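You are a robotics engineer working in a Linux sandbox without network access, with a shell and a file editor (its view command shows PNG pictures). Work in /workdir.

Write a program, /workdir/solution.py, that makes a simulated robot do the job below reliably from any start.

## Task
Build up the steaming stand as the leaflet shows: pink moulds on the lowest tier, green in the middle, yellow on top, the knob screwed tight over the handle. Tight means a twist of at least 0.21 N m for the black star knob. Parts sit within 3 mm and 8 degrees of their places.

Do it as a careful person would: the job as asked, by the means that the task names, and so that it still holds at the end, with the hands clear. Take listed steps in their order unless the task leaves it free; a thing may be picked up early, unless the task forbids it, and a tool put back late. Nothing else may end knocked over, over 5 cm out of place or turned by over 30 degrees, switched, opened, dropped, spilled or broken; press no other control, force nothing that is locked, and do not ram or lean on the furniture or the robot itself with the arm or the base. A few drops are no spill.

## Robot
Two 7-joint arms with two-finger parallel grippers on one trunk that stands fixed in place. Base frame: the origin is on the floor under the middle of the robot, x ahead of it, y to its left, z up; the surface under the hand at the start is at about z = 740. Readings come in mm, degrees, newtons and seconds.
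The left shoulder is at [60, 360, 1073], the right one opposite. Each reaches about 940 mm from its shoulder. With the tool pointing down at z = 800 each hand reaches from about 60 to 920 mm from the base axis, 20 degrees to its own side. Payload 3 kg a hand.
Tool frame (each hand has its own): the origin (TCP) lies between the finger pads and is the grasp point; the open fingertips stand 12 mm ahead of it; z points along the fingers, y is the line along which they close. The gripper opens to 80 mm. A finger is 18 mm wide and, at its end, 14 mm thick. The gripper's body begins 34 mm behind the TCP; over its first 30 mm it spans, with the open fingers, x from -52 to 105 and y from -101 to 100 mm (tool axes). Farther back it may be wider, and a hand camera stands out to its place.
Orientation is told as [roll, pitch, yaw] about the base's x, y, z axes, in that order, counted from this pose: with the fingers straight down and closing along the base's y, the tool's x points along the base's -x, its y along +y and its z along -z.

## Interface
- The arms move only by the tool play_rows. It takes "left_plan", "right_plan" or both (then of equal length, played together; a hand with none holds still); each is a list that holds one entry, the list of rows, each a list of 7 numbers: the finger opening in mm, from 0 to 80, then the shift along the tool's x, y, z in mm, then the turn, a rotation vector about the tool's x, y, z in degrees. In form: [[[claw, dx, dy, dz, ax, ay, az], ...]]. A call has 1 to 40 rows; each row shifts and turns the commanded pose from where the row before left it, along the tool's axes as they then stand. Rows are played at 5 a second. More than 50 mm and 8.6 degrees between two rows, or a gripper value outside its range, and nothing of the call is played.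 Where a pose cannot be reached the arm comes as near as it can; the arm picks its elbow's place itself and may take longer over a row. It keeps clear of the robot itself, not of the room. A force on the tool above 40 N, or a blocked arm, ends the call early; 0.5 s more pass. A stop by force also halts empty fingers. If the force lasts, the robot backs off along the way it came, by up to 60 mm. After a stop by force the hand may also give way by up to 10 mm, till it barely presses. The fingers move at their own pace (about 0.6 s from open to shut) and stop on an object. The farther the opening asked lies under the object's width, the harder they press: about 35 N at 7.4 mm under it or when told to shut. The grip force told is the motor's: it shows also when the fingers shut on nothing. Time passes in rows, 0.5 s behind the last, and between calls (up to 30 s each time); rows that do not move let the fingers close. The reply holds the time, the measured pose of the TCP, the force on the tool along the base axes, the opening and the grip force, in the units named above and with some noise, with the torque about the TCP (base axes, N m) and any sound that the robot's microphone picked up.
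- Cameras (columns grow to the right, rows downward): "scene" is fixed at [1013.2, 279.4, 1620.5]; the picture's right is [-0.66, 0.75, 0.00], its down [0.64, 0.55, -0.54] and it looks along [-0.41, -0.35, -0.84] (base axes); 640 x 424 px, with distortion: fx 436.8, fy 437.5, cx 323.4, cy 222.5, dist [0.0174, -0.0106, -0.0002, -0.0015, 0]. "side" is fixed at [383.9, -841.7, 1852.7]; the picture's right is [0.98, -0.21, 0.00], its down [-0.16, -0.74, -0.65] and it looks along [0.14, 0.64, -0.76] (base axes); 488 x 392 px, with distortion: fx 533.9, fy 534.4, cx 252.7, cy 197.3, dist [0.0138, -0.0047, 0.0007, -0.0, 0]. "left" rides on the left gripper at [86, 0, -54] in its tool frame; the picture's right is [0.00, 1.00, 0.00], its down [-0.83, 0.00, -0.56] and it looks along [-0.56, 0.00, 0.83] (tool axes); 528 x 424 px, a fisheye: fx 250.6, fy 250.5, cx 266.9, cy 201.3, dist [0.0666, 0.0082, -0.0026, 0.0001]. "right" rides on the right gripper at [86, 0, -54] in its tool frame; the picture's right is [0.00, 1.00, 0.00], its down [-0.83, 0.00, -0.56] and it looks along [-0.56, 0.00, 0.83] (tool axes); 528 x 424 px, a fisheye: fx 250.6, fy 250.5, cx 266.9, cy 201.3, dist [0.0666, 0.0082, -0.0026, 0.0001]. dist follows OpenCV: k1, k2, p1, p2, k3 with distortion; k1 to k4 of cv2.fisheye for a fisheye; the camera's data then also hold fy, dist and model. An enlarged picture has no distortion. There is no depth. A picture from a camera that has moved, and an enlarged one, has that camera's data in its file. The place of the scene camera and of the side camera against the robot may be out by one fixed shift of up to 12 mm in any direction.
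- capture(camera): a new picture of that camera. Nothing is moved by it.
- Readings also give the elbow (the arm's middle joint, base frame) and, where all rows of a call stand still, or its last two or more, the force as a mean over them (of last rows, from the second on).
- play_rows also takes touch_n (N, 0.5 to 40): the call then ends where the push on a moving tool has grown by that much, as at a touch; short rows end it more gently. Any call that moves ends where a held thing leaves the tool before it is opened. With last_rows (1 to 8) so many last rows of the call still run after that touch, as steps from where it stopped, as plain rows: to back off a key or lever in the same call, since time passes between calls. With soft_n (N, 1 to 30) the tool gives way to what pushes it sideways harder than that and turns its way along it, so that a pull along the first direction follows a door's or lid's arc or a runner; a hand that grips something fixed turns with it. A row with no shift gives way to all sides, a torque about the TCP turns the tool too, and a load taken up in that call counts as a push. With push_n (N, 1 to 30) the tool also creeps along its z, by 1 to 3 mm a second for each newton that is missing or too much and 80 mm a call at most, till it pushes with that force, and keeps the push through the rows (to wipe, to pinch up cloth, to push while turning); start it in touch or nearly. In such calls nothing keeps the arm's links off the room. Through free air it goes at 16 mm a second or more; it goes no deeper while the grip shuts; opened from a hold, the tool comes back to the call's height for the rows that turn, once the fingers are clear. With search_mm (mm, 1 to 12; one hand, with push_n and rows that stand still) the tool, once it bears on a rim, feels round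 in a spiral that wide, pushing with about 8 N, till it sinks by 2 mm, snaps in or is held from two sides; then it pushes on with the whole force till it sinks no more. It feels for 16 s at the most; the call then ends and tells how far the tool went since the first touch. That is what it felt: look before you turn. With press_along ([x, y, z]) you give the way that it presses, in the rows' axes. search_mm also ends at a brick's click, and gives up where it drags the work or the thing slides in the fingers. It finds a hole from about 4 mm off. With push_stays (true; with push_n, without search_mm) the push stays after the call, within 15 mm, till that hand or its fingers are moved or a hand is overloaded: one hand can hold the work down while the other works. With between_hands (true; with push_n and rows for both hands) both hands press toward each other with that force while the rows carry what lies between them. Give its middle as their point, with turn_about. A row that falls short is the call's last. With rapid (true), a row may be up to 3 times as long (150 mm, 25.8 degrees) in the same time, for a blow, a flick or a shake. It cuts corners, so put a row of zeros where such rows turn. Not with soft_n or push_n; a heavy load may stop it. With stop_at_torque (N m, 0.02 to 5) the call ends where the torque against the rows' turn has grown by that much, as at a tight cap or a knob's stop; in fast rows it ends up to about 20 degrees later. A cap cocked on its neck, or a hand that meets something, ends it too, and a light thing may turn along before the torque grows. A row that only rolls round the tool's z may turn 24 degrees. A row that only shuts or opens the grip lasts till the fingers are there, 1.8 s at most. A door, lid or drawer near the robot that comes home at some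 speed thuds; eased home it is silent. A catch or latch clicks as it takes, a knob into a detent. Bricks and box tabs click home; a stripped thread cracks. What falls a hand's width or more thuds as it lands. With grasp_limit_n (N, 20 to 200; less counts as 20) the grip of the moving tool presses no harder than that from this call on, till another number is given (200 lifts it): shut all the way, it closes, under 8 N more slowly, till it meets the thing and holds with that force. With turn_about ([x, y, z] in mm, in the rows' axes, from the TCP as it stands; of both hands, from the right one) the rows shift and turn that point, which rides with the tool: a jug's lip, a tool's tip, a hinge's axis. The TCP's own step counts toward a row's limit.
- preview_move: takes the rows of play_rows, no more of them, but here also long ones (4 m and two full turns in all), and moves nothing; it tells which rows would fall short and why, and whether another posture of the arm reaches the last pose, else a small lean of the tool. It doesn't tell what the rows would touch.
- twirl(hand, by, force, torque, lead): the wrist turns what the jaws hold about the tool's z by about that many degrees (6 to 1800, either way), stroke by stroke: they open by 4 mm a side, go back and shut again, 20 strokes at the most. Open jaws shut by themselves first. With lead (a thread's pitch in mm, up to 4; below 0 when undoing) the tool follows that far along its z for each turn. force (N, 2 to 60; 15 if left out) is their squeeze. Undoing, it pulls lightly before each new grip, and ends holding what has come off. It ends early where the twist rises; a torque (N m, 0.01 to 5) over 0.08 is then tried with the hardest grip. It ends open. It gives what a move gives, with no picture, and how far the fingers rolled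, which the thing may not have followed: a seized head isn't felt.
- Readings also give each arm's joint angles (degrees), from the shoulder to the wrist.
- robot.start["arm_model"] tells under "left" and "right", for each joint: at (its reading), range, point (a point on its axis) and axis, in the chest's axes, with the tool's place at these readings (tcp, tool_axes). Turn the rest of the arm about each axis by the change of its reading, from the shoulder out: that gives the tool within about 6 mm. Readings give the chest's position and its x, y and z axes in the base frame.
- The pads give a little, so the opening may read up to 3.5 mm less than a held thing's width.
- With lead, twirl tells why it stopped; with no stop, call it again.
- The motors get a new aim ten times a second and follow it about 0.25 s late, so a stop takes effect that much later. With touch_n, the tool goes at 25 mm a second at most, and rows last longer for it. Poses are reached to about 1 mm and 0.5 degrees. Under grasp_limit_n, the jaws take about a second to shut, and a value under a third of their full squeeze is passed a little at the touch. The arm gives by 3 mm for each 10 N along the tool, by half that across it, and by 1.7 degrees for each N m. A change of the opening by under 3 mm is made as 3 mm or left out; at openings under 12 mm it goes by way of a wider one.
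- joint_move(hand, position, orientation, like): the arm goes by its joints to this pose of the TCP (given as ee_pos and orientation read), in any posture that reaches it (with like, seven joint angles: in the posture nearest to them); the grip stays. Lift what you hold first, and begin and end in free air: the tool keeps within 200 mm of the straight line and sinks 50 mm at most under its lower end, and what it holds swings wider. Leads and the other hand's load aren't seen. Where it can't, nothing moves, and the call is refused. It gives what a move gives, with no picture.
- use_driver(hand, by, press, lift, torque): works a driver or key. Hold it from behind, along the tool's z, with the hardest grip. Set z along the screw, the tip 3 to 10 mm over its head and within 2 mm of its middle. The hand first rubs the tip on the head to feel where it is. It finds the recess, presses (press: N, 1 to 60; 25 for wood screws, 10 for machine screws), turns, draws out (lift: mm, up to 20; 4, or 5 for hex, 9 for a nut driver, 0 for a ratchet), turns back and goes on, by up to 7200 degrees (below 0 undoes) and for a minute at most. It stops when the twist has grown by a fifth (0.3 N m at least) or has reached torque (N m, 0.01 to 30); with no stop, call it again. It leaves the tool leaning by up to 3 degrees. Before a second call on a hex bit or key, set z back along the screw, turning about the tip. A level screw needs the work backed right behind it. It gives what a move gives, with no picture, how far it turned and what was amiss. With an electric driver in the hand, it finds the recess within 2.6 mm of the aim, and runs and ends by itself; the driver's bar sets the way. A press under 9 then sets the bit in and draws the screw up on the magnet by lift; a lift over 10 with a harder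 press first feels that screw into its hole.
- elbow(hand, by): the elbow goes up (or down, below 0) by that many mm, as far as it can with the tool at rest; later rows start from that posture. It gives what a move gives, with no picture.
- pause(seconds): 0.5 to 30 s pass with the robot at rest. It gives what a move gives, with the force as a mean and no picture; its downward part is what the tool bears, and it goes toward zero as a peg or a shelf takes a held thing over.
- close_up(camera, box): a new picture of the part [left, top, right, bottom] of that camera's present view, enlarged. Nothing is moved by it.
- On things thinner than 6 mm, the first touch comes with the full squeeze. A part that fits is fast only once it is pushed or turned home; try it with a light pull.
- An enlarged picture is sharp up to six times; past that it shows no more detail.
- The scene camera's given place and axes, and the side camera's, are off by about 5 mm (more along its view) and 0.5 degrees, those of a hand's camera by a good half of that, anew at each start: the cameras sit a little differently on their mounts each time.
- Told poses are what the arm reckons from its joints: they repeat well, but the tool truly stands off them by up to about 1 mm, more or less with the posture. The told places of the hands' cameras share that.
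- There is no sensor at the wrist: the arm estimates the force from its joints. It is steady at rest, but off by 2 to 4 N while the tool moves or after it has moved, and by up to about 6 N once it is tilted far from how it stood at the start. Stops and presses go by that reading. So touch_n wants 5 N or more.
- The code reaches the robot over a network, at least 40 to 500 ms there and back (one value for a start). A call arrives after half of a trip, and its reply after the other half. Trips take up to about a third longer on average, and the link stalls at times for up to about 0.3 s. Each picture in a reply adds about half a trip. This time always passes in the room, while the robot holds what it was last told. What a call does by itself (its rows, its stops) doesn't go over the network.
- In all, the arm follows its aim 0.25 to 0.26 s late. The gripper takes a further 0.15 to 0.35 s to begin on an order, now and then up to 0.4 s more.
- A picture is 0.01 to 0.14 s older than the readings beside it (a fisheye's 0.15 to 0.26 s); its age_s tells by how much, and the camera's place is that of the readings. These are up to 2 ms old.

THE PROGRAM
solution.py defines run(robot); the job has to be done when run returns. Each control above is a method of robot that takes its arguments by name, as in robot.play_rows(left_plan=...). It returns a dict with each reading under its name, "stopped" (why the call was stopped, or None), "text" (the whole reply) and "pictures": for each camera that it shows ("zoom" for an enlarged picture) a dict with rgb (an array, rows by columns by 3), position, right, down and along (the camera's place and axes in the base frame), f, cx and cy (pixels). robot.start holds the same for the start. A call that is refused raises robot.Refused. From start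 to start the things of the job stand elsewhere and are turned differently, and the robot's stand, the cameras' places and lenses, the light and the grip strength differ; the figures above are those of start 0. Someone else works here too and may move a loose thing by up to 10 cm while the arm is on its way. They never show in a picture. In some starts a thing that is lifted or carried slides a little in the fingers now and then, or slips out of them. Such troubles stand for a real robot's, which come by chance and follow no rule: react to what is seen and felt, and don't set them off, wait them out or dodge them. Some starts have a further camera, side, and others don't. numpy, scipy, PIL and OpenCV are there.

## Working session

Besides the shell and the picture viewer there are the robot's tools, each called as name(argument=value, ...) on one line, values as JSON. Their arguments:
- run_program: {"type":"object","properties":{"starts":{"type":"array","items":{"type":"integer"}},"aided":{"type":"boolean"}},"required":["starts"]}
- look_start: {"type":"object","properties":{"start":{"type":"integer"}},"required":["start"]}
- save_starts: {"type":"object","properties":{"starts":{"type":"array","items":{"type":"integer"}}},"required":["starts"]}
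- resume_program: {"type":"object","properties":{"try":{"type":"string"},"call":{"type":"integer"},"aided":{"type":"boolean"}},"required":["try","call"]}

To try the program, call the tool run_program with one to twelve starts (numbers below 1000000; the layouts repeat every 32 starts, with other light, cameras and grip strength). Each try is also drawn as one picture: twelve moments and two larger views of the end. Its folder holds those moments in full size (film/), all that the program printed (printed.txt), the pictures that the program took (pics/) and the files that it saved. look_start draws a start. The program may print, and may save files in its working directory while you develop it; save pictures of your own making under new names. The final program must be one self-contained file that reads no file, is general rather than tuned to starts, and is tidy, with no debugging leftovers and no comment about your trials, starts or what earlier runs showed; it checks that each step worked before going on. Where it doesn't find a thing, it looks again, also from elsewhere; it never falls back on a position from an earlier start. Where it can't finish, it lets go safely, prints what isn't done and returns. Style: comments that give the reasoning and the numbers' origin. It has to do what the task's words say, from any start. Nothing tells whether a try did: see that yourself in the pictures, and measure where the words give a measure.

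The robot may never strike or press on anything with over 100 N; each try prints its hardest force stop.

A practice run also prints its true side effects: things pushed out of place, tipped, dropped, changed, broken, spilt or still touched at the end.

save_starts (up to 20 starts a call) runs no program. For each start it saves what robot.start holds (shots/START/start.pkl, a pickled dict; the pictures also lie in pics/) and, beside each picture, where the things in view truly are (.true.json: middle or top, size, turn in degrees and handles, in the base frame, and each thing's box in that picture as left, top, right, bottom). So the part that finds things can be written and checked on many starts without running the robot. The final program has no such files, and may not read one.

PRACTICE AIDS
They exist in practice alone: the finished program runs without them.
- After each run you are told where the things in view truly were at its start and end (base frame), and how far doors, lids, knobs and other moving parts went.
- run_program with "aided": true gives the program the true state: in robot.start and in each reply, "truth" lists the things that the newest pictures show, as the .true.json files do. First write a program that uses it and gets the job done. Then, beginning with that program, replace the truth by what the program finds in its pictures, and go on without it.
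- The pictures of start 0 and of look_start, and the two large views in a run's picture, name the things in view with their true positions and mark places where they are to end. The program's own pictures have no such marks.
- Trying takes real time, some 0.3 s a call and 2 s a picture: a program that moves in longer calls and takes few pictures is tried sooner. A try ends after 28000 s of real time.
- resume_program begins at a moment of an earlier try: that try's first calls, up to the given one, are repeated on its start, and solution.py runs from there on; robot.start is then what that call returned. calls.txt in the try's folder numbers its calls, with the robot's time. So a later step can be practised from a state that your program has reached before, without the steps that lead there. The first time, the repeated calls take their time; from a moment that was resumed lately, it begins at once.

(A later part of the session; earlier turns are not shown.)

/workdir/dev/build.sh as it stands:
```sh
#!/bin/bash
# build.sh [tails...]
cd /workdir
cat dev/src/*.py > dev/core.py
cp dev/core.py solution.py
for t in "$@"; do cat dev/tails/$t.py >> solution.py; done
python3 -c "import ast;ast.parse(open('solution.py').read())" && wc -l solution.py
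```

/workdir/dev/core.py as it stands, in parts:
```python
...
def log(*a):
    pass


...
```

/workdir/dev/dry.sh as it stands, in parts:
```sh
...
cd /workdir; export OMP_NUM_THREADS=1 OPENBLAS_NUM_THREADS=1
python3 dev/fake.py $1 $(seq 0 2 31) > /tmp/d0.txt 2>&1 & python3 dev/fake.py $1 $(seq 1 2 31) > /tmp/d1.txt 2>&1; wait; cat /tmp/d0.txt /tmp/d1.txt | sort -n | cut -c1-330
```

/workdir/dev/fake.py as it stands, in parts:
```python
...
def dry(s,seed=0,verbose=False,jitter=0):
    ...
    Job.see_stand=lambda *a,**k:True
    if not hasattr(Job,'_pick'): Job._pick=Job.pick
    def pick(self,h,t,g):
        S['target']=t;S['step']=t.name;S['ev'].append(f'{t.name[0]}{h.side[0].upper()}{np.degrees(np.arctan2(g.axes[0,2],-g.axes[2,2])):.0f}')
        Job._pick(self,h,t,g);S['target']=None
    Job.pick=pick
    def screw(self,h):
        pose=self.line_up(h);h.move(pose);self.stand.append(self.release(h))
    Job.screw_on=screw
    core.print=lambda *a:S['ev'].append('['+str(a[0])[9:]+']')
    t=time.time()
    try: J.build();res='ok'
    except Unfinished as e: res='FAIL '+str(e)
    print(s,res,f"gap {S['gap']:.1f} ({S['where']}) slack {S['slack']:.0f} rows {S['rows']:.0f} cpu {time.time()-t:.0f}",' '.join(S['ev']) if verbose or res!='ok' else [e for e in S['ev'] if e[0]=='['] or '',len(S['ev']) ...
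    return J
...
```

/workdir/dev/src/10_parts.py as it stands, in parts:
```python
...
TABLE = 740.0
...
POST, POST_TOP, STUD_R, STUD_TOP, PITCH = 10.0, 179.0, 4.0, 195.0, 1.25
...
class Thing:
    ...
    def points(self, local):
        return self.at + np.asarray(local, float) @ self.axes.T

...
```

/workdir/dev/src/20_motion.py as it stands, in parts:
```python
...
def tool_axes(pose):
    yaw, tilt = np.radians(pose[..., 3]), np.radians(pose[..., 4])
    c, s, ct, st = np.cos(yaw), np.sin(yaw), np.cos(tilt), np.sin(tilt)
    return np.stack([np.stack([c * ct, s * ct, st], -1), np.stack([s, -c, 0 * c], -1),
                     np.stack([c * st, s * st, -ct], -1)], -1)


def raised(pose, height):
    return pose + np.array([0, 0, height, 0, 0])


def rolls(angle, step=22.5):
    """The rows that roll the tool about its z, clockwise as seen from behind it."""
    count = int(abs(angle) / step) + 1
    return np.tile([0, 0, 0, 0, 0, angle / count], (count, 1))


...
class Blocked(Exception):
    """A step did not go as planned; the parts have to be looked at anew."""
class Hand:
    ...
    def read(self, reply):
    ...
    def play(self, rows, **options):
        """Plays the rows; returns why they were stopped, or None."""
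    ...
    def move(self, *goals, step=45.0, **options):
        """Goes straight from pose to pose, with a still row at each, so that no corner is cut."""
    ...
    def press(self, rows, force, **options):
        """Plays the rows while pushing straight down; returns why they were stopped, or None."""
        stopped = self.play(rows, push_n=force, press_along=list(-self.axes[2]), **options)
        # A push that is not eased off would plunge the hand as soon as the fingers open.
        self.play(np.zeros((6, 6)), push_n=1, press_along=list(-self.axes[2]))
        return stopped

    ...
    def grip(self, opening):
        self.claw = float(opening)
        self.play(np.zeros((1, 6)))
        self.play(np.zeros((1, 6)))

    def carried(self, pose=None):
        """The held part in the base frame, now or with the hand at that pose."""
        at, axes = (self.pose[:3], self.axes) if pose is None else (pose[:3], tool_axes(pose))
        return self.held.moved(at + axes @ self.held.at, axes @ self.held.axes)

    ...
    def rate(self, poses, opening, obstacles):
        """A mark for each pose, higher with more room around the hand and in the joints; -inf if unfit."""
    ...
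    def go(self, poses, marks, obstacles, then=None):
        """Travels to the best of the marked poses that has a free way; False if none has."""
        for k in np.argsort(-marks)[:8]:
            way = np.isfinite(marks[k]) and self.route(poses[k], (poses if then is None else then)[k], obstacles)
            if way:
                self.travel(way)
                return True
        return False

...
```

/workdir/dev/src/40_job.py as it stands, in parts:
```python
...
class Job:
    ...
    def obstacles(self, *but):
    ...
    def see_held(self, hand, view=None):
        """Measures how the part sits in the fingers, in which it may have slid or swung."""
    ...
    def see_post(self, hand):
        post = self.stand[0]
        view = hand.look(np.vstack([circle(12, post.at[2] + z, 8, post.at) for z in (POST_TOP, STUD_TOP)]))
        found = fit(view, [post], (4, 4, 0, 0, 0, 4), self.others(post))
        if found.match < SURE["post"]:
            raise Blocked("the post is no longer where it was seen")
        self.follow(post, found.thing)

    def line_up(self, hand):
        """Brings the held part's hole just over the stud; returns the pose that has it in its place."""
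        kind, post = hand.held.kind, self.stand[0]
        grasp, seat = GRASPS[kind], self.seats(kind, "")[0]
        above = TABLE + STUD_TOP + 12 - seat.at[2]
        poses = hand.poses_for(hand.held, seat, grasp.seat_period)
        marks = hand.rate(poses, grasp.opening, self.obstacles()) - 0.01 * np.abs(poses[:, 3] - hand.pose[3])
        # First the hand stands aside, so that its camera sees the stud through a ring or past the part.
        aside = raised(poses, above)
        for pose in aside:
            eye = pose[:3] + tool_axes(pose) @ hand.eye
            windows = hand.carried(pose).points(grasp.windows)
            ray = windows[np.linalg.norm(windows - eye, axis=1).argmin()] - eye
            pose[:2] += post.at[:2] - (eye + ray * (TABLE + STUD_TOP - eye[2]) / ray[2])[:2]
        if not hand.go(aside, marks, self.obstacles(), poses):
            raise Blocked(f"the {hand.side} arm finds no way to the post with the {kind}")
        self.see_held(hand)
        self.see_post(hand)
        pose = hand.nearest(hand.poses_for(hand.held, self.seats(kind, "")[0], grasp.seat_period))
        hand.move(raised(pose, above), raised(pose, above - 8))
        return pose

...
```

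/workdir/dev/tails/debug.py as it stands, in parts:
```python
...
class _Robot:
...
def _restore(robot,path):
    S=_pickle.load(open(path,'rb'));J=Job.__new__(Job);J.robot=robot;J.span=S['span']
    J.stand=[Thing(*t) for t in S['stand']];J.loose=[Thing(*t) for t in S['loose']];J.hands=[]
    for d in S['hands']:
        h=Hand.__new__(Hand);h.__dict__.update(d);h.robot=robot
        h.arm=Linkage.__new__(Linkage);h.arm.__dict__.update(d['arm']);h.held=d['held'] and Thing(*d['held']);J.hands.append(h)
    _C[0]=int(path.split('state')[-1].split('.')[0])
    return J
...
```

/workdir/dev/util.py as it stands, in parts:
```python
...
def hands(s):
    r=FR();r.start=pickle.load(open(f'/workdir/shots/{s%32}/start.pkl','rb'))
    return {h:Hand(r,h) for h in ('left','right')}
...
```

resume_program(try="014_start1", call=190, aided=true)

```text
start 1: the program crashed; ended at 289 s after 7 calls; force stops 0; side effects: ss knob is still touched; picture: runs/019_start1/film.png
truly, at the start (base frame, mm): steaming stand base middle [666.0, -139.0, 837.0], turned -91.0 degrees; pink nest mould middle [471.0, -121.0, 753.0], turned -141.0 degrees; pink nest mould middle [855.0, -400.0, 753.0], turned -82.0 degrees; pink nest mould middle [723.0, 124.0, 753.0], turned 93.0 degrees; pink nest mould middle [372.0, -253.0, 753.0], turned 63.0 degrees; steaming tier middle [851.0, 0.0, 763.0], turned -90.0 degrees; green nest mould middle [649.0, 101.0, 753.0], turned -91.0 degrees; green nest mould middle [615.0, -411.0, 753.0], turned -5.0 degrees; green nest mould middle [708.0, -276.0, 753.0], turned 51.0 degrees; green nest mould middle [731.0, 15.0, 753.0], turned 111.0 degrees; steaming tier middle [851.0, -260.0, 763.0], turned -90.0 degrees; yellow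 nest mould middle [544.0, -5.0, 753.0], turned -78.0 degrees; yellow nest mould middle [557.0, -285.0, 753.0], turned 63.0 degrees; yellow nest mould middle [748.0, -414.0, 753.0], turned -89.0 degrees; yellow nest mould middle [632.0, -5.0, 753.0], turned 95.0 degrees; wooden lifting handle middle [449.0, 4.0, 747.0], turned -73.0 degrees
truly, at the end (base frame, mm): steaming stand base middle [666.0, -139.0, 837.0], turned -91.0 degrees; pink nest mould middle [471.0, -121.0, 753.0], turned -141.0 degrees; pink nest mould middle [855.0, -400.0, 753.0], turned -82.0 degrees; pink nest mould middle [723.0, 124.0, 753.0], turned 93.0 degrees; pink nest mould middle [372.0, -253.0, 753.0], turned 63.0 degrees; steaming tier middle [666.0, -139.0, 883.0], turned -90.0 degrees; green nest mould middle [649.0, 101.0, 753.0], turned -91.0 degrees; green nest mould middle [615.0, -411.0, 753.0], turned -5.0 degrees; green nest mould middle [708.0, -276.0, 753.0], turned 51.0 degrees; green nest mould middle [731.0, 15.0, 753.0], turned 111.0 degrees; steaming tier middle [667.0, -139.0, 837.0], turned -89.0 degrees; yellow nest mould middle [544.0, -5.0, 753.0], turned -78.0 degrees; yellow nest mould middle [557.0, -285.0, 753.0], turned 63.0 degrees; yellow nest mould middle [748.0, -414.0, 753.0], turned -89.0 degrees; yellow nest mould middle [632.0, -5.0, 753.0], turned 95.0 degrees; wooden lifting handle middle [667.0, -139.0, 913.0], turned -92.0 degrees
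Traceback (most recent call last):
  File "solution.py", line 1442, in run
    J.screw_on(hand)
    ~~~~~~~~~~^^^^^^
  File "solution.py", line 1430, in g
    return f(self,*a,**k)
  File "solution.py", line 1220, in screw_on
    self.lower(hand, THREAD + 4)
    ~~~~~~~~~~^^^^^^^^^^^^^^^^^^
  File "solution.py", line 1179, in lower
    pose = self.line_up(hand)
  File "solution.py", line 1170, in line_up
    raise Blocked(f"the {hand.side} arm finds no way to the post with the {kind}")
<run_path>.Blocked: the left arm finds no way to the post with the knob
```

```bash
cd /workdir; cat runs/019_start1/log.txt | grep -v "CALL" | cut -c1-420 | (head -42; echo ...; tail -52)
```

```text
== pick c190 t=0 left ('knob', array([ 454.26, -236.02,  740.  ]))
  play c191 right 13  -> [ 379.7  -499.   1051.32  180.3     0.2 ] w 43.7 F [-2.6  1.   0.7] J [ 14 -42 -35 154 -25  65  -3] 
  play c192 left 27  -> [ 454.7  -234.7   814.17  165.3     0.  ] w 46.3 F [-1.1 -0.6  0.1] J [ 29  55  35  84 -36  53  60] 
fit 1 left knob 1 m 0.93 s 1.0 at [ 454.93 -237.42  740.  ] yaw 30.16 lean 0.0 d [ 0.67 -0.15  0.  ]
  play c194 left 2  -> [ 454.9  -238.1   799.87  165.3     0.  ] w 46.3 F [-1.  -1.4  2.5] J [ 30  57  34  82 -36  52  60] 
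  play c195 left 2 {'touch_n': 7.0} -> [ 454.6  -237.4   760.37  164.7     0.1 ] w 46.3 F [-0.8  1.2  2.2] J [ 32  61  32  81 -38  50  60] 
  play c196 left 1  -> [ 454.6  -237.3   760.27  164.7     0.1 ] w 29.0 F [-0.9  1.3  2.2] J [ 32  61  32  81 -38  50  60] 
  play c197 left 1  -> [ 454.6  -237.3   760.37  164.7     0.1 ] w 29.0 F [-0.8  1.3  2.3] J [ 32  61  32  81 -38  50  60] 
== screw_on c197 t=289 left
...
```

```bash
cd /workdir; python3 - <<'E'
p='dev/src/40_job.py';s=open(p).read()
old=s[s.index("        marks = hand.rate(poses, grasp.opening, self.obstacles()) - 0.01 * np.abs(poses[:, 3] - hand.pose[3])\n        # First the hand"):s.index("        self.see_held(hand)\n        self.see_post(hand)")]
new='''        # First the hand stands aside, so that its camera sees the stud through a ring or past the part.
        aside = raised(poses, above)
        for pose in aside:
            eye = pose[:3] + tool_axes(pose) @ hand.eye
            windows = hand.carried(pose).points(grasp.windows)
            ray = windows[np.linalg.norm(windows - eye, axis=1).argmin()] - eye
            pose[:2] += post.at[:2] - (eye + ray * (TABLE + STUD_TOP - eye[2]) / ray[2])[:2]
        marks = np.minimum(*(hand.rate(these, grasp.opening, self.obstacles()) for these in (poses, aside)))
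        if not hand.go(aside, marks - 0.01 * np.abs(poses[:, 3] - hand.pose[3]), self.obstacles(), poses):
            raise Blocked(f"the {hand.side} arm finds no way to the post with the {kind}")
'''
s=s.replace(old,new)
open(p,'w').write(s)
p='dev/src/20_motion.py';s=open(p).read()
s=s.replace("for k in np.argsort(-marks)[:8]:","for k in np.argsort(-marks)[:20]:")
open(p,'w').write(s)
p='dev/fake.py';s=open(p).read()
s=s.replace("    Job.screw_on=screw\n","    Job.screw_on=screw\n")
open(p,'w').write(s)
E
dev/build.sh debug t3; cat dev/dry.sh; python3 dev/fake.py 0 1 28 27 4 2>&1 | cut -c1-700
```

```text
1451 solution.py
#!/bin/bash
cd /workdir; export OMP_NUM_THREADS=1 OPENBLAS_NUM_THREADS=1
python3 dev/fake.py $1 $(seq 0 2 31) > /tmp/d0.txt 2>&1 & python3 dev/fake.py $1 $(seq 1 2 31) > /tmp/d1.txt 2>&1; wait; cat /tmp/d0.txt /tmp/d1.txt | sort -n | cut -c1-330
1 ok gap 1.4 (yellow mould) slack 4 rows 875 cpu 18 pL35 pR12 pR35 pL53 tR50 gR35 gR35 gR35 gL45 tL50 [the left arm finds no way to the post with the tier.] tR53 yR35 yR25 yR35 yR35 hR35 kR0 18
28 ok gap 1.4 (yellow mould) slack 8 rows 863 cpu 16 pR35 pL25 pL35 pL53 tL50 gR35 gL35 gR35 gL45 tR35 yR35 yR35 yL0 yL35 hR35 kR35 kR0 17
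27 FAIL no grip can put the tier on gap 1.5 (pink mould) slack 19 rows 554 cpu 18 pL25 pR35 pL35 pL53 tR50 gL25 gL35 gR35 gR35 yR35 [no grip can put the tier on.] yR35 [no grip can put the tier on.] hR35 [no grip can put the tier on.] 15
4 FAIL no grip can put the handle on gap 1.4 (yellow mould) slack 14 rows 816 cpu 22 pR35 pR35 pL35 pL53 tL50 gR35 gR35 gL35 gL45 tR53 yR25 yR0 yR35 yL35 kL0 [no grip can put the handle on.] kL0 [no grip can put the handle on.] kL0 [no grip can put the handle on.] 20
```

resume_program(try="014_start1", call=190, aided=true)

```text
start 1: the program crashed; ended at 496 s after 134 calls; force stops 0; side effects: ss knob is still touched; picture: runs/020_start1/film.png
truly, at the start (base frame, mm): steaming stand base middle [666.0, -139.0, 837.0], turned -91.0 degrees; pink nest mould middle [471.0, -121.0, 753.0], turned -141.0 degrees; pink nest mould middle [855.0, -400.0, 753.0], turned -82.0 degrees; pink nest mould middle [723.0, 124.0, 753.0], turned 93.0 degrees; pink nest mould middle [372.0, -253.0, 753.0], turned 63.0 degrees; steaming tier middle [851.0, 0.0, 763.0], turned -90.0 degrees; green nest mould middle [649.0, 101.0, 753.0], turned -91.0 degrees; green nest mould middle [615.0, -411.0, 753.0], turned -5.0 degrees; green nest mould middle [708.0, -276.0, 753.0], turned 51.0 degrees; green nest mould middle [731.0, 15.0, 753.0], turned 111.0 degrees; steaming tier middle [851.0, -260.0, 763.0], turned -90.0 degrees; yellow nest mould middle [544.0, -5.0, 753.0], turned -78.0 degrees; yellow nest mould middle [557.0, -285.0, 753.0], turned 63.0 degrees; yellow nest mould middle [748.0, -414.0, 753.0], turned -89.0 degrees; yellow nest mould middle [632.0, -5.0, 753.0], turned 95.0 degrees; wooden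 lifting handle middle [449.0, 4.0, 747.0], turned -73.0 degrees
truly, at the end (base frame, mm): steaming stand base middle [668.0, -137.0, 838.0], turned -136.0 degrees; pink nest mould middle [471.0, -121.0, 753.0], turned -141.0 degrees; pink nest mould middle [855.0, -400.0, 753.0], turned -82.0 degrees; pink nest mould middle [723.0, 124.0, 753.0], turned 93.0 degrees; pink nest mould middle [372.0, -253.0, 753.0], turned 63.0 degrees; steaming tier middle [667.0, -137.0, 883.0], turned -136.0 degrees; green nest mould middle [649.0, 101.0, 753.0], turned -91.0 degrees; green nest mould middle [615.0, -411.0, 753.0], turned -5.0 degrees; green nest mould middle [708.0, -276.0, 753.0], turned 51.0 degrees; green nest mould middle [731.0, 15.0, 753.0], turned 111.0 degrees; steaming tier middle [668.0, -138.0, 837.0], turned -135.0 degrees; yellow nest mould middle [544.0, -5.0, 753.0], turned -78.0 degrees; yellow nest mould middle [557.0, -285.0, 753.0], turned 63.0 degrees; yellow nest mould middle [748.0, -414.0, 753.0], turned -89.0 degrees; yellow nest mould middle [632.0, -5.0, 753.0], turned 95.0 degrees; wooden lifting handle middle [667.0, -137.0, 913.0], turned -138.0 degrees
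Traceback (most recent call last):
  File "solution.py", line 1442, in run
    J.screw_on(hand)
    ~~~~~~~~~~^^^^^^
  File "solution.py", line 1430, in g
    return f(self,*a,**k)
  File "solution.py", line 1235, in screw_on
    raise Blocked("the knob does not get tight")
<run_path>.Blocked: the knob does not get tight
```

```bash
cd /workdir; cat runs/020_start1/log.txt | grep -v "CALL" | cut -c1-420 | (head -42; echo ...; tail -52)
```

```text
== pick c190 t=0 left ('knob', array([ 454.26, -236.02,  740.  ]))
  play c191 right 13  -> [ 380.2  -499.3  1051.22  179.8     0.4 ] w 43.7 F [-2.5  1.2  0.6] J [ 14 -42 -35 154 -25  65  -2] 
  play c192 left 27  -> [ 454.6  -235.1   814.57  165.2     0.  ] w 46.3 F [-1.1 -0.9 -0.8] J [ 29  55  35  84 -36  53  60] 
fit 1 left knob 1 m 0.96 s 1.0 at [ 454.33 -237.28  740.  ] yaw 30.12 lean 0.0 d [ 0.07 -0.01 -0.  ]
  play c194 left 2  -> [ 454.4  -237.5   800.17  165.3     0.  ] w 46.3 F [-0.6 -1.1  2.2] J [ 30  56  34  83 -36  52  60] 
  play c195 left 2 {'touch_n': 7.0} -> [ 454.3  -236.3   759.47  164.7     0.  ] w 46.3 F [-0.7 -0.2  1.7] J [ 32  60  32  81 -38  49  60] 
  play c196 left 1  -> [ 454.1  -236.7   759.37  164.8     0.  ] w 29.0 F [-1.8  0.9  0.7] J [ 32  61  32  81 -38  49  60] 
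  play c197 left 1  -> [ 454.2  -236.7   759.37  164.8     0.  ] w 29.0 F [-1.9  1.   0.5] J [ 32  61  32  81 -38  49  60] 
== screw_on c197 t=290 left
  play c198 left 17  -> [702.5  -82.1  967.97 237.1   -0.3 ] w 29.0 F [-0.6 -1.6  0.9] J [ 23  54  22  54 -19  75  98] 
fit 2 left knob 1 m 0.89 s 0.93 at [702.68 -82.03 947.62] yaw 101.92 lean 0.17 d [-0.05 -0.23 -0.98]
fit 3 left knob 1 m 0.89 s 0.93 at [702.65 -82.04 947.63] yaw 101.92 lean 0.26 d [-0.08 -0.24 -0.97]
fit 4 left post 1 m 0.84 s 0.88 at [ 666.32 -139.07  740.  ] yaw -7.14 lean 0.0 d [ 0.16 -0.45 -0.  ]
  play c201 left 5  -> [ 665.7  -140.    959.67  233.3    -0.1 ] w 29.0 F [-2.2  0.5  1.2] J [ 28  56  22  50 -19  76  99] 
  play c202 left 2 {'touch_n': 7.0} -> [ 666.1  -139.1   946.77  233.2    -0.1 ] w 29.0 F [-1.8 -1.7 -0.3] J [ 27  58  25  51 -22  75 100] stopped in row 1 (left hand): TOUCH
left 7.02
  play c203 left 13 {'push_n': 22, 'stop_at_torque': 0.3} -> [ 666.7  -139.2   945.67  -41.1     0.2 ] w 29.0 F [-6.1  4.3 22.9] J [  17   65   50   50  -45   80 -168] 
  play c204 left 6 {'push_n': 1} -> [ 666.7  -139.1   945.77  -41.1     0.2 ] w 29.0 F [-0.1 -0.7 -0.8] J [  17   64   50   50  -44   80 -168] 
  play c205 left 1  -> [ 666.7  -139.    946.47  -41.     -0.3 ] w 46.0 F [-1.6 -1.4  0.5] J [  18   65   50   49  -44   81 -168] 
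  play c206 left 1  -> [ 666.6  -139.    946.27  -41.1    -0.4 ] w 46.0 F [-1.3 -1.3  0.5] J [  18   65   50   49  -44   81 -168] 
twist -0.06 0.07
  play c207 left 13  -> [ 666.1  -139.3   946.27  228.8    -0.2 ] w 46.0 F [-1.1  0.7 -1.5] J [ 32  56  14  51 -13  75  93] 
  play c208 left 2  -> [ 666.3  -138.8   945.77  228.7    -0.3 ] w 46.0 F [-1.9 -1.2  0. ] J [ 32  56  15  52 -13  73  93] 
  play c209 left 1  -> [ 666.2  -138.8   945.67  228.7    -0.3 ] w 29.0 F [-2.1 -1.1 -0.1] J [ 32  56  15  52 -13  73  93] 
  play c210 left 1  -> [ 666.2  -138.8   945.67  228.7    -0.3 ] w 29.0 F [-1.9 -1.2  0. ] J [ 32  56  15  52 -13  73  93] 
  play c211 left 12 {'push_n': 22, 'stop_at_torque': 0.3} -> [ 667.4  -139.1   944.37  -38.      0.5 ] w 29.2 F [-3.1  2.6 23. ] J [  19   63   44   51  -39   78 -166] 
  play c212 left 6 {'push_n': 1} -> [ 667.2  -139.    944.47  -38.      0.3 ] w 29.2 F [ 1.2 -1.   1.6] J [  19   62   44   51  -39   78 -166] 
  play c213 left 1  -> [ 666.   -139.6   944.77  -38.      0.3 ] w 46.1 F [-0.7 -0.1  0.8] J [  19   62   44   51  -39   78 -166] 
  play c214 left 1  -> [ 666.2  -139.5   945.07  -38.      0.3 ] w 46.1 F [-0.7  0.   0.9] J [  19   62   44   51  -39   78 -166] 
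twist 0.07 0.13
  play c215 left 11  -> [ 666.3  -139.4   944.97  187.4    -0.1 ] w 46.1 F [-0.7  1.  -0.6] J [ 32  56  14  52 -13  73  51] 
  play c216 left 2  -> [ 666.3  -139.3   944.77  186.9    -0.1 ] w 46.1 F [-0.9  0.7  0. ] J [ 32  56  14  52 -13  73  51] 
  play c217 left 1  -> [ 666.3  -139.3   944.77  186.9    -0.1 ] w 29.0 F [-1.   0.8  0.1] J [ 32  56  14  52 -13  73  51] 
  play c218 left 1  -> [ 666.3  -139.3   944.77  186.9    -0.1 ] w 29.0 F [-0.9  0.8  0.1] J [ 32  56  14  52 -13  73  51] 
  play c219 left 10 {'push_n': 22, 'stop_at_torque': 0.3} -> [ 668.3  -139.6   943.67  -37.7     0.9 ] w 29.2 F [-2.6  2.2 23.1] J [  20   62   41   51  -36   76 -166] 
  play c220 left 6 {'push_n': 1} -> [ 667.1  -138.7   943.67  -37.7     0.5 ] w 29.2 F [-0.3 -1.   0.4] J [  20   61   41   52  -36   77 -166] 
  play c221 left 1  -> [ 666.2  -139.4   943.17  -37.7     0.  ] w 46.1 F [-2.  -2.6 -0.5] J [  20   62   41   51  -36   78 -166] 
  play c222 left 1  -> [ 666.3  -139.3   943.17  -37.7     0.  ] w 46.1 F [-2.1 -2.8 -0.4] J [  20   62   41   51  -36   78 -166] 
twist -0.09 0.01
  play c223 left 13  -> [ 666.4  -139.1   942.87  232.7    -0.2 ] w 46.1 F [-0.3 -0.5  0. ] J [37 55  5 52 -4 73 94] 
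  play c224 left 2  -> [ 665.9  -139.2   944.17  232.1    -0.2 ] w 46.1 F [-0.8 -0.4 -0.5] J [37 55  5 52 -4 73 93] 
  play c225 left 1  -> [ 665.7  -139.1   944.07  232.1    -0.2 ] w 29.0 F [-1.8  0.3 -0.6] J [37 55  5 52 -4 73 93] 
...
  play c278 left 6 {'push_n': 1} -> [ 667.4  -138.3   938.87  160.8    -0.6 ] w 29.0 F [-2.6  1.4  0.2] J [37 55  4 54 -4 71 22] 
  play c279 left 1  -> [ 667.4  -138.2   938.77  160.8    -0.6 ] w 46.0 F [-2.   0.8  0.8] J [37 55  4 54 -4 71 22] 
  play c280 left 1  -> [ 667.4  -138.3   938.87  160.8    -0.6 ] w 46.0 F [-2.2  0.8  0.8] J [37 55  4 54 -4 71 22] 
twist 0.02 0.12
  play c281 left 3  -> [ 667.6  -138.3   939.07  206.3    -0.3 ] w 46.0 F [-0.3 -0.5  0.2] J [41 55 -2 54  2 71 65] 
  play c282 left 2  -> [ 666.   -139.    939.17  206.1    -0.1 ] w 46.0 F [-1.6 -1.8  1.2] J [41 55 -2 53  2 72 65] 
  play c283 left 1  -> [ 665.8  -139.4   939.27  206.1    -0.1 ] w 28.9 F [-0.7 -3.   0.8] J [41 55 -2 53  2 72 65] 
  play c284 left 1  -> [ 665.5  -139.2   939.17  206.1    -0.1 ] w 28.9 F [-1.1 -2.1  0.7] J [41 55 -2 53  2 72 65] 
  play c285 left 11 {'push_n': 22, 'stop_at_torque': 0.3} -> [ 665.9  -139.3   938.97  190.     -0.2 ] w 29.0 F [-2.5  1.5  0.9] J [39 55  0 53  0 72 50] stopped in row 2 (left hand): the torque grew by the amount asked; the commanded pose is now the measured one
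  play c286 left 6 {'push_n': 1} -> [ 665.9  -139.3   938.97  190.1    -0.2 ] w 28.9 F [-2.9  1.1  1.1] J [39 55  0 53  0 72 50] 
  play c287 left 13 {'push_n': 22, 'stop_at_torque': 0.25} -> [ 666.4  -139.4   938.97  188.1    -0.3 ] w 28.9 F [ 0.1 -1.5 -0.5] J [39 55  0 53  0 72 48] stopped in row 3 (left hand): the torque grew by the amount asked; the commanded pose is now the measured one
  play c288 left 6 {'push_n': 1} -> [ 666.4  -139.4   938.87  188.2    -0.3 ] w 28.9 F [-1.5 -0.1  1.4] J [39 55  0 53  0 71 48] 
  play c289 left 1  -> [ 666.3  -139.4   937.77  188.2    -0.3 ] w 45.8 F [-3.8 -0.9  0.5] J [39 55  0 54  0 71 48] 
  play c290 left 1  -> [ 666.3  -139.5   938.07  188.2    -0.3 ] w 45.8 F [-3.7 -0.9  0.6] J [39 55  0 54  0 71 48] 
twist -0.05 -0.04
  play c291 left 3  -> [ 666.3  -140.    938.37  233.7     0.  ] w 45.8 F [-2.1 -0.3  0.8] J [43 55 -6 53  5 72 91] 
  play c292 left 2  -> [ 666.1  -138.9   939.27  233.6     0.  ] w 45.8 F [-1.9 -0.6  2.8] J [43 55 -6 52  5 73 91] 
  play c293 left 1  -> [ 666.4  -139.1   939.57  233.6     0.  ] w 29.0 F [ 1.5 -2.4  0.2] J [43 56 -6 52  5 73 91] 
  play c294 left 1  -> [ 666.3  -139.    939.47  233.6     0.  ] w 29.0 F [ 1.2 -2.3  1.2] J [43 56 -6 52  5 73 91] 
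  play c295 left 12 {'push_n': 22, 'stop_at_torque': 0.3} -> [ 666.1  -140.2   938.87  229.3     0.  ] w 29.2 F [-3.1 -0.6  3.9] J [42 56 -5 52  5 73 87] stopped in row 2 (left hand): the torque grew by the amount asked; the commanded pose is now the measured one
  play c296 left 6 {'push_n': 1} -> [ 666.3  -139.9   938.87  229.1     0.1 ] w 29.0 F [-2.5 -0.2  1.6] J [42 56 -5 52  5 73 87] 
  play c297 left 13 {'push_n': 22, 'stop_at_torque': 0.25} -> [ 667.3  -139.8   938.97  227.4     0.1 ] w 29.0 F [-0.8 -1.4  0.1] J [42 56 -5 52  4 73 85] stopped in row 3 (left hand): the torque grew by the amount asked; the commanded pose is now the measured one
  play c298 left 6 {'push_n': 1} -> [ 667.3  -139.8   938.97  227.5     0.1 ] w 29.0 F [-1.2 -0.5  1.5] J [42 56 -5 52  4 73 85] 
  play c299 left 1  -> [ 667.3  -139.8   938.87  227.5     0.1 ] w 46.0 F [-1.5  0.3 -0.1] J [42 56 -5 52  4 73 85] 
  play c300 left 1  -> [ 667.3  -139.8   938.97  227.5     0.1 ] w 46.0 F [-1.5  0.1  0. ] J [42 56 -5 52  4 73 85] 
twist -0.04 -0.02
  play c301 left 1  -> [ 667.3  -139.9   938.97  227.5     0.1 ] w 46.0 F [-1.6  0.1  0. ] J [42 56 -5 52  4 73 85] 
  play c302 left 2  -> [ 666.   -138.9   939.87  227.5     0.1 ] w 46.0 F [-0.9  0.2 -0.4] J [42 55 -5 53  4 72 85] 
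  play c303 left 1  -> [ 666.2  -139.3   939.77  227.5     0.1 ] w 29.0 F [ 1.5 -2.9  0.7] J [42 55 -5 52  4 72 85] 
  play c304 left 1  -> [ 666.1  -139.2   939.67  227.5     0.1 ] w 29.0 F [ 1.7 -2.9 -0.4] J [42 55 -5 52  4 73 85] 
  play c305 left 12 {'push_n': 22, 'stop_at_torque': 0.3} -> [ 666.8  -138.9   938.87  211.8    -0.4 ] w 29.2 F [-4.5 -1.3  4.1] J [41 55 -3 53  2 72 70] stopped in row 2 (left hand): the torque grew by the amount asked; the commanded pose is now the measured one
  play c306 left 6 {'push_n': 1} -> [ 666.8  -138.9   938.87  211.8    -0.3 ] w 29.0 F [-3.3 -1.2  1.4] J [41 55 -3 53  2 72 70] 
  play c307 left 13 {'push_n': 22, 'stop_at_torque': 0.25} -> [ 667.9  -140.2   938.97  209.5    -0.4 ] w 29.0 F [ 0.6 -0.9  0.5] J [41 55 -2 52  2 72 68] stopped in row 3 (left hand): the torque grew by the amount asked; the commanded pose is now the measured one
  play c308 left 6 {'push_n': 1} -> [ 667.9  -140.2   938.97  209.6    -0.4 ] w 29.0 F [-0.5 -0.5  0.7] J [41 55 -2 52  2 72 68] 
  play c309 left 1  -> [ 667.9  -140.1   938.87  209.6    -0.4 ] w 46.0 F [ 0.3 -0.2  0. ] J [41 55 -2 52  2 72 68] 
  play c310 left 1  -> [ 668.   -140.1   939.07  209.6    -0.4 ] w 46.0 F [ 0.4 -0.3  0.1] J [41 55 -2 52  2 72 68] 
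twist -0.01 0.09
  play c311 left 1  -> [ 667.9  -140.2   938.97  209.6    -0.4 ] w 46.0 F [ 0.3 -0.2  0. ] J [41 55 -2 52  2 72 68] 
  play c312 left 2  -> [ 666.   -138.5   939.77  209.6    -0.2 ] w 46.0 F [-0.2 -1.6 -0.4] J [41 55 -2 53  2 72 68] 
  play c313 left 1  -> [ 666.   -139.3   939.87  209.5    -0.2 ] w 28.9 F [ 1.6 -3.7 -1.4] J [41 55 -2 52  2 73 68] 
  play c314 left 1  -> [ 665.9  -139.3   939.77  209.5    -0.2 ] w 28.9 F [ 1.  -3.3 -0.7] J [41 56 -2 52  2 73 68] 
  play c315 left 11 {'push_n': 22, 'stop_at_torque': 0.3} -> [ 666.8  -138.6   938.97  198.2    -0.2 ] w 28.9 F [0.7 1.3 1. ] J [40 55 -1 53  0 72 58] stopped in row 2 (left hand): the torque grew by the amount asked; the commanded pose is now the measured one
  play c316 left 6 {'push_n': 1} -> [ 666.8  -138.6   938.97  198.2    -0.2 ] w 28.9 F [-0.2  1.1  0.9] J [40 55 -1 53  0 72 58] 
  play c317 left 13 {'push_n': 22, 'stop_at_torque': 0.25} -> [ 667.3  -139.1   938.97  197.3    -0.3 ] w 28.9 F [-1.5 -1.2  1.5] J [40 55 -1 53  0 72 57] stopped in row 2 (left hand): the torque grew by the amount asked; the commanded pose is now the measured one
  play c318 left 6 {'push_n': 1} -> [ 667.3  -139.1   938.97  197.4    -0.2 ] w 28.9 F [-3.4  0.   1.6] J [40 55 -1 53  0 72 57] 
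  play c319 left 1  -> [ 667.2  -139.2   940.17  197.4    -0.2 ] w 45.8 F [-2.5  0.7  0.8] J [40 55 -1 52  0 72 57] 
  play c320 left 1  -> [ 667.2  -139.2   939.87  197.4    -0.2 ] w 45.8 F [-2.5  0.5  1. ] J [40 55 -1 53  0 72 57] 
twist 0.06 0.02
  play c321 left 3  -> [ 666.9  -139.3   939.77  242.7    -0.2 ] w 45.8 F [-2.3  0.6  1.6] J [ 43  56  -7  52   6  73 100] 
  play c322 left 2  -> [ 666.5  -138.5   939.77  242.3    -0.2 ] w 45.8 F [-1.7  0.  -0.2] J [ 43  55  -7  53   6  72 100] 
  play c323 left 1  -> [ 666.7  -138.2   940.17  242.3    -0.1 ] w 29.0 F [ 1.9 -1.4 -1.3] J [ 43  55  -7  53   6  72 100] 
  play c324 left 1  -> [ 666.5  -138.1   940.07  242.3    -0.1 ] w 29.0 F [ 1.5 -1.  -0.5] J [ 43  55  -7  53   6  72 100] 
```

```bash
cd /workdir; grep -n "torque grew" runs/020_start1/log.txt | grep play\ c | cut -c1-170 | head -3; grep twist runs/020_start1/log.txt | tr '\n' ';'; ls runs/020_start1/*.pkl; sed -n 272,280p runs/020_start1/calls.txt
```

```text
108:  play c275 left 10 {'push_n': 22, 'stop_at_torque': 0.3} -> [ 667.1  -138.2   938.87  161.5    -0.5 ] w 29.2 F [-3.9  1.4  2.2] J [37 55  4 54 -4 71 22] stopped in r
111:  play c277 left 13 {'push_n': 22, 'stop_at_torque': 0.25} -> [ 667.4  -138.3   938.87  160.6    -0.6 ] w 29.0 F [-1.4  0.6  0.6] J [37 54  4 54 -4 71 22] stopped in 
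121:  play c285 left 11 {'push_n': 22, 'stop_at_torque': 0.3} -> [ 665.9  -139.3   938.97  190.     -0.2 ] w 29.0 F [-2.5  1.5  0.9] J [39 55  0 53  0 72 50] stopped in r
twist -0.06 0.07;twist 0.07 0.13;twist -0.09 0.01;twist 0.22 -0.02;twist 0.1 -0.1;twist 0.12 -0.01;twist 0.11 0.09;twist 0.11 -0.06;twist 0.03 -0.07;twist 0.02 0.12;twist -0.05 -0.04;twist -0.04 -0.02;twist -0.01 0.09;twist 0.06 0.02;runs/020_start1/fit001.pkl
runs/020_start1/fit002.pkl
runs/020_start1/fit003.pkl
runs/020_start1/fit004.pkl
runs/020_start1/state190.pkl
runs/020_start1/state197.pkl
272 430.3 s play_rows
273 431.8 s play_rows
274 432.7 s play_rows
275 433.9 s play_rows
276 435.8 s play_rows
277 436.8 s play_rows
278 438.6 s play_rows
279 439.9 s play_rows
280 440.7 s play_rows
```

```bash
cd /workdir; cat > dev/tails/t3.py <<'E'


def run(robot):
    robot=_Robot(robot);J=_restore(robot,'/workdir/runs/020_start1/state197.pkl')
    h=J.hands[1];h.held=None;h.read(robot.start)
    def steps(d,n):
        h.play(np.zeros((5,6)),push_n=26,push_stays=True);M=[(round(h.pose[3],1),h.twist)]
        for k in range(n):
            h.play(np.r_[rolls(d,3),np.zeros((1,6))],push_n=26,push_stays=True);M.append((round(h.pose[3],1),h.twist))
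        h.play(np.zeros((6,6)),push_n=1)
        log('STEPS',' '.join(f'{a}:{b}' for a,b in M))
    steps(-1,8);steps(-2.9,6)
    for torque in (0.4,0.3):
        h.play(np.zeros((4,6)),push_n=26,push_stays=True)
        h.press(rolls(59,1.5),26,stop_at_torque=torque);log('STOP',h.pose[3])
        steps(-1,8);steps(-2.9,6)
    steps(2.9,4);steps(1,22)
    h.grip(46);h.move(raised(h.pose,40))
E
dev/build.sh debug t3
```

```text
1453 solution.py
```

resume_program(try="020_start1", call=276)

```text
start 1: the program ran to its end; ended at 555 s after 93 calls; force stops 0; side effects: none; picture: runs/021_start1/film.png
truly, at the start (base frame, mm): steaming stand base middle [666.0, -139.0, 837.0], turned -91.0 degrees; pink nest mould middle [471.0, -121.0, 753.0], turned -141.0 degrees; pink nest mould middle [855.0, -400.0, 753.0], turned -82.0 degrees; pink nest mould middle [723.0, 124.0, 753.0], turned 93.0 degrees; pink nest mould middle [372.0, -253.0, 753.0], turned 63.0 degrees; steaming tier middle [851.0, 0.0, 763.0], turned -90.0 degrees; green nest mould middle [649.0, 101.0, 753.0], turned -91.0 degrees; green nest mould middle [615.0, -411.0, 753.0], turned -5.0 degrees; green nest mould middle [708.0, -276.0, 753.0], turned 51.0 degrees; green nest mould middle [731.0, 15.0, 753.0], turned 111.0 degrees; steaming tier middle [851.0, -260.0, 763.0], turned -90.0 degrees; yellow nest mould middle [544.0, -5.0, 753.0], turned -78.0 degrees; yellow nest mould middle [557.0, -285.0, 753.0], turned 63.0 degrees; yellow nest mould middle [748.0, -414.0, 753.0], turned -89.0 degrees; yellow nest mould middle [632.0, -5.0, 753.0], turned 95.0 degrees; wooden lifting handle middle [449.0, 4.0, 747.0], turned -73.0 degrees
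truly, at the end (base frame, mm): steaming stand base middle [672.0, -142.0, 837.0], turned -84.0 degrees; pink nest mould middle [471.0, -121.0, 753.0], turned -141.0 degrees; pink nest mould middle [855.0, -400.0, 753.0], turned -82.0 degrees; pink nest mould middle [723.0, 124.0, 753.0], turned 93.0 degrees; pink nest mould middle [372.0, -253.0, 753.0], turned 63.0 degrees; steaming tier middle [672.0, -142.0, 883.0], turned -83.0 degrees; green nest mould middle [649.0, 101.0, 753.0], turned -91.0 degrees; green nest mould middle [615.0, -411.0, 753.0], turned -5.0 degrees; green nest mould middle [708.0, -276.0, 753.0], turned 51.0 degrees; green nest mould middle [731.0, 15.0, 753.0], turned 111.0 degrees; steaming tier middle [672.0, -142.0, 837.0], turned -83.0 degrees; yellow nest mould middle [544.0, -5.0, 753.0], turned -78.0 degrees; yellow nest mould middle [557.0, -285.0, 753.0], turned 63.0 degrees; yellow nest mould middle [748.0, -414.0, 753.0], turned -89.0 degrees; yellow nest mould middle [632.0, -5.0, 753.0], turned 95.0 degrees; wooden lifting handle middle [672.0, -142.0, 913.0], turned -85.0 degrees
```

```bash
cd /workdir; grep "STEPS\|STOP\|SOUND\|stop_at" runs/021_start1/log.txt | cut -c1-420
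```

```text
STEPS 161.4:0.22 161.9:-0.13 162.8:-0.28 163.6:-0.37 164.5:-0.29 165.3:-0.25 166.5:-0.38 167.4:-0.28 168.4:-0.23
STEPS 169.1:-0.01 171.7:-0.24 174.6:-0.18 177.7:-0.15 180.4:-0.11 183.2:-0.16 186.3:-0.06
   CALL play_rows {'push_n': 26, 'press_along': [np.float64(0.008726535498373936), np.float64(0.003490518501913794), np.float64(0.9999558309539396)], 'stop_at_torque': 0.4} | stopped in row 9 (left hand): the torque grew by the amount asked; the commanded pose is now the measured one | left joints allow a turn about the tool's z of: [260.0, -90.0] stopped in row 9 (left hand): the torque grew by the amount asked; the
  play c217 left 40 {'push_n': 26, 'stop_at_torque': 0.4} -> [ 667.9  -140.4   938.87  176.     -1.  ] w 29.2 F [-3.8 -0.4  0. ] J [38 55  2 53 -2 71 36] stopped in row 9 (left hand): the torque grew by the amount asked; the commanded pose is now the measured one
STOP 176.0
STEPS 175.9:0.14 176.6:-0.05 177.6:-0.14 178.7:-0.14 179.5:-0.06 180.5:-0.2 181.5:-0.05 182.5:-0.06 183.6:0.05
STEPS 183.9:0.14 186.8:-0.06 189.6:-0.1 192.5:0.05 195.4:-0.08 198.3:-0.01 201.2:-0.02
   CALL play_rows {'push_n': 26, 'press_along': [np.float64(0.022687333572781354), np.float64(0.015703274394779195), np.float64(0.999619273558008)], 'stop_at_torque': 0.3} | stopped in row 14 (left hand): the torque grew by the amount asked; the commanded pose is now the measured one | left joints allow a turn about the tool's z of: [260.0, -80.0] stopped in row 14 (left hand): the torque grew by the amount asked; th
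  play c238 left 40 {'push_n': 26, 'stop_at_torque': 0.3} -> [ 669.8  -141.1   937.87  183.48   -1.6 ] w 29.2 F [-3.4 -1.4  3.8] J [39 55  1 54 -2 70 44] stopped in row 14 (left hand): the torque grew by the amount asked; the commanded pose is now the measured one
STOP 183.48
STEPS 183.6:0.05 184.2:-0.21 185.2:-0.14 186.1:-0.23 187.2:-0.12 188.0:-0.11 189.3:-0.11 190.2:-0.09 191.1:-0.06
STEPS 191.6:0.02 194.4:0.06 197.1:-0.03 200.0:0.03 202.9:-0.17 205.9:-0.07 208.8:0.0
STEPS 208.9:0.05 206.2:0.05 203.1:-0.09 200.4:0.11 197.5:0.24
STEPS 197.4:0.17 196.6:0.24 195.7:0.17 194.7:0.21 193.7:0.17 192.8:0.19 191.8:0.22 190.6:0.24 189.8:0.23 188.7:0.19 187.9:0.15 186.7:0.17 185.9:0.14 184.7:0.24 183.8:0.24 182.9:0.19 181.8:0.28 181.0:0.3 179.9:0.28 178.7:0.35 178.1:0.26 177.1:0.3 176.1:0.26
```

```bash
cd /workdir; cat > dev/tails/t3.py <<'E'


def run(robot):
    robot=_Robot(robot);J=_restore(robot,'/workdir/runs/020_start1/state197.pkl')
    h=J.hands[1];h.held=None;h.read(robot.start)
    def tr():
        T={x['name'].split()[-1]:x for x in robot.capture(camera='left')['truth']}
        return ' '.join(f"{k}={T[k]['yaw']:.0f}/{T[k]['tilt']}" for k in ('base','handle','knob') if k in T)
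    def regrip(back=0):
        h.grip(46);h.play(rolls(-back));p=np.array([666.2,-139.1,939,h.pose[3],0]);h.move(p);h.move(p);h.grip(0)
    def steps(d,n):
        h.play(np.zeros((5,6)),push_n=26,push_stays=True);log('STEP 0',h.pose,h.twist,h.force,tr())
        for k in range(n):
            h.play(rolls(d,24),push_n=26,push_stays=True);log('STEP',h.pose,h.twist,h.force,tr() if k%2 else '')
        h.play(np.zeros((6,6)),push_n=1)
    log('STEP',tr())
    regrip(45)
    steps(-4,14)
    regrip()
    steps(4,22)
    regrip()
    steps(-4,14)
    h.grip(46);h.move(raised(h.pose,40))
E
dev/build.sh debug t3
```

```text
1458 solution.py
```

resume_program(try="020_start1", call=276, aided=true)

```text
start 1: the program ran to its end; ended at 522 s after 109 calls; force stops 0; side effects: none; picture: runs/022_start1/film.png
truly, at the start (base frame, mm): steaming stand base middle [666.0, -139.0, 837.0], turned -91.0 degrees; pink nest mould middle [471.0, -121.0, 753.0], turned -141.0 degrees; pink nest mould middle [855.0, -400.0, 753.0], turned -82.0 degrees; pink nest mould middle [723.0, 124.0, 753.0], turned 93.0 degrees; pink nest mould middle [372.0, -253.0, 753.0], turned 63.0 degrees; steaming tier middle [851.0, 0.0, 763.0], turned -90.0 degrees; green nest mould middle [649.0, 101.0, 753.0], turned -91.0 degrees; green nest mould middle [615.0, -411.0, 753.0], turned -5.0 degrees; green nest mould middle [708.0, -276.0, 753.0], turned 51.0 degrees; green nest mould middle [731.0, 15.0, 753.0], turned 111.0 degrees; steaming tier middle [851.0, -260.0, 763.0], turned -90.0 degrees; yellow nest mould middle [544.0, -5.0, 753.0], turned -78.0 degrees; yellow nest mould middle [557.0, -285.0, 753.0], turned 63.0 degrees; yellow nest mould middle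 [748.0, -414.0, 753.0], turned -89.0 degrees; yellow nest mould middle [632.0, -5.0, 753.0], turned 95.0 degrees; wooden lifting handle middle [449.0, 4.0, 747.0], turned -73.0 degrees
truly, at the end (base frame, mm): steaming stand base middle [668.0, -140.0, 837.0], turned -97.0 degrees; pink nest mould middle [471.0, -121.0, 753.0], turned -141.0 degrees; pink nest mould middle [855.0, -400.0, 753.0], turned -82.0 degrees; pink nest mould middle [723.0, 124.0, 753.0], turned 93.0 degrees; pink nest mould middle [372.0, -253.0, 753.0], turned 63.0 degrees; steaming tier middle [668.0, -140.0, 883.0], turned -97.0 degrees; green nest mould middle [649.0, 101.0, 753.0], turned -91.0 degrees; green nest mould middle [615.0, -411.0, 753.0], turned -5.0 degrees; green nest mould middle [708.0, -276.0, 753.0], turned 51.0 degrees; green nest mould middle [731.0, 15.0, 753.0], turned 111.0 degrees; steaming tier middle [668.0, -140.0, 837.0], turned -96.0 degrees; yellow nest mould middle [544.0, -5.0, 753.0], turned -78.0 degrees; yellow nest mould middle [557.0, -285.0, 753.0], turned 63.0 degrees; yellow nest mould middle [748.0, -414.0, 753.0], turned -89.0 degrees; yellow nest mould middle [632.0, -5.0, 753.0], turned 95.0 degrees; wooden lifting handle middle [668.0, -140.0, 913.0], turned -99.0 degrees
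```

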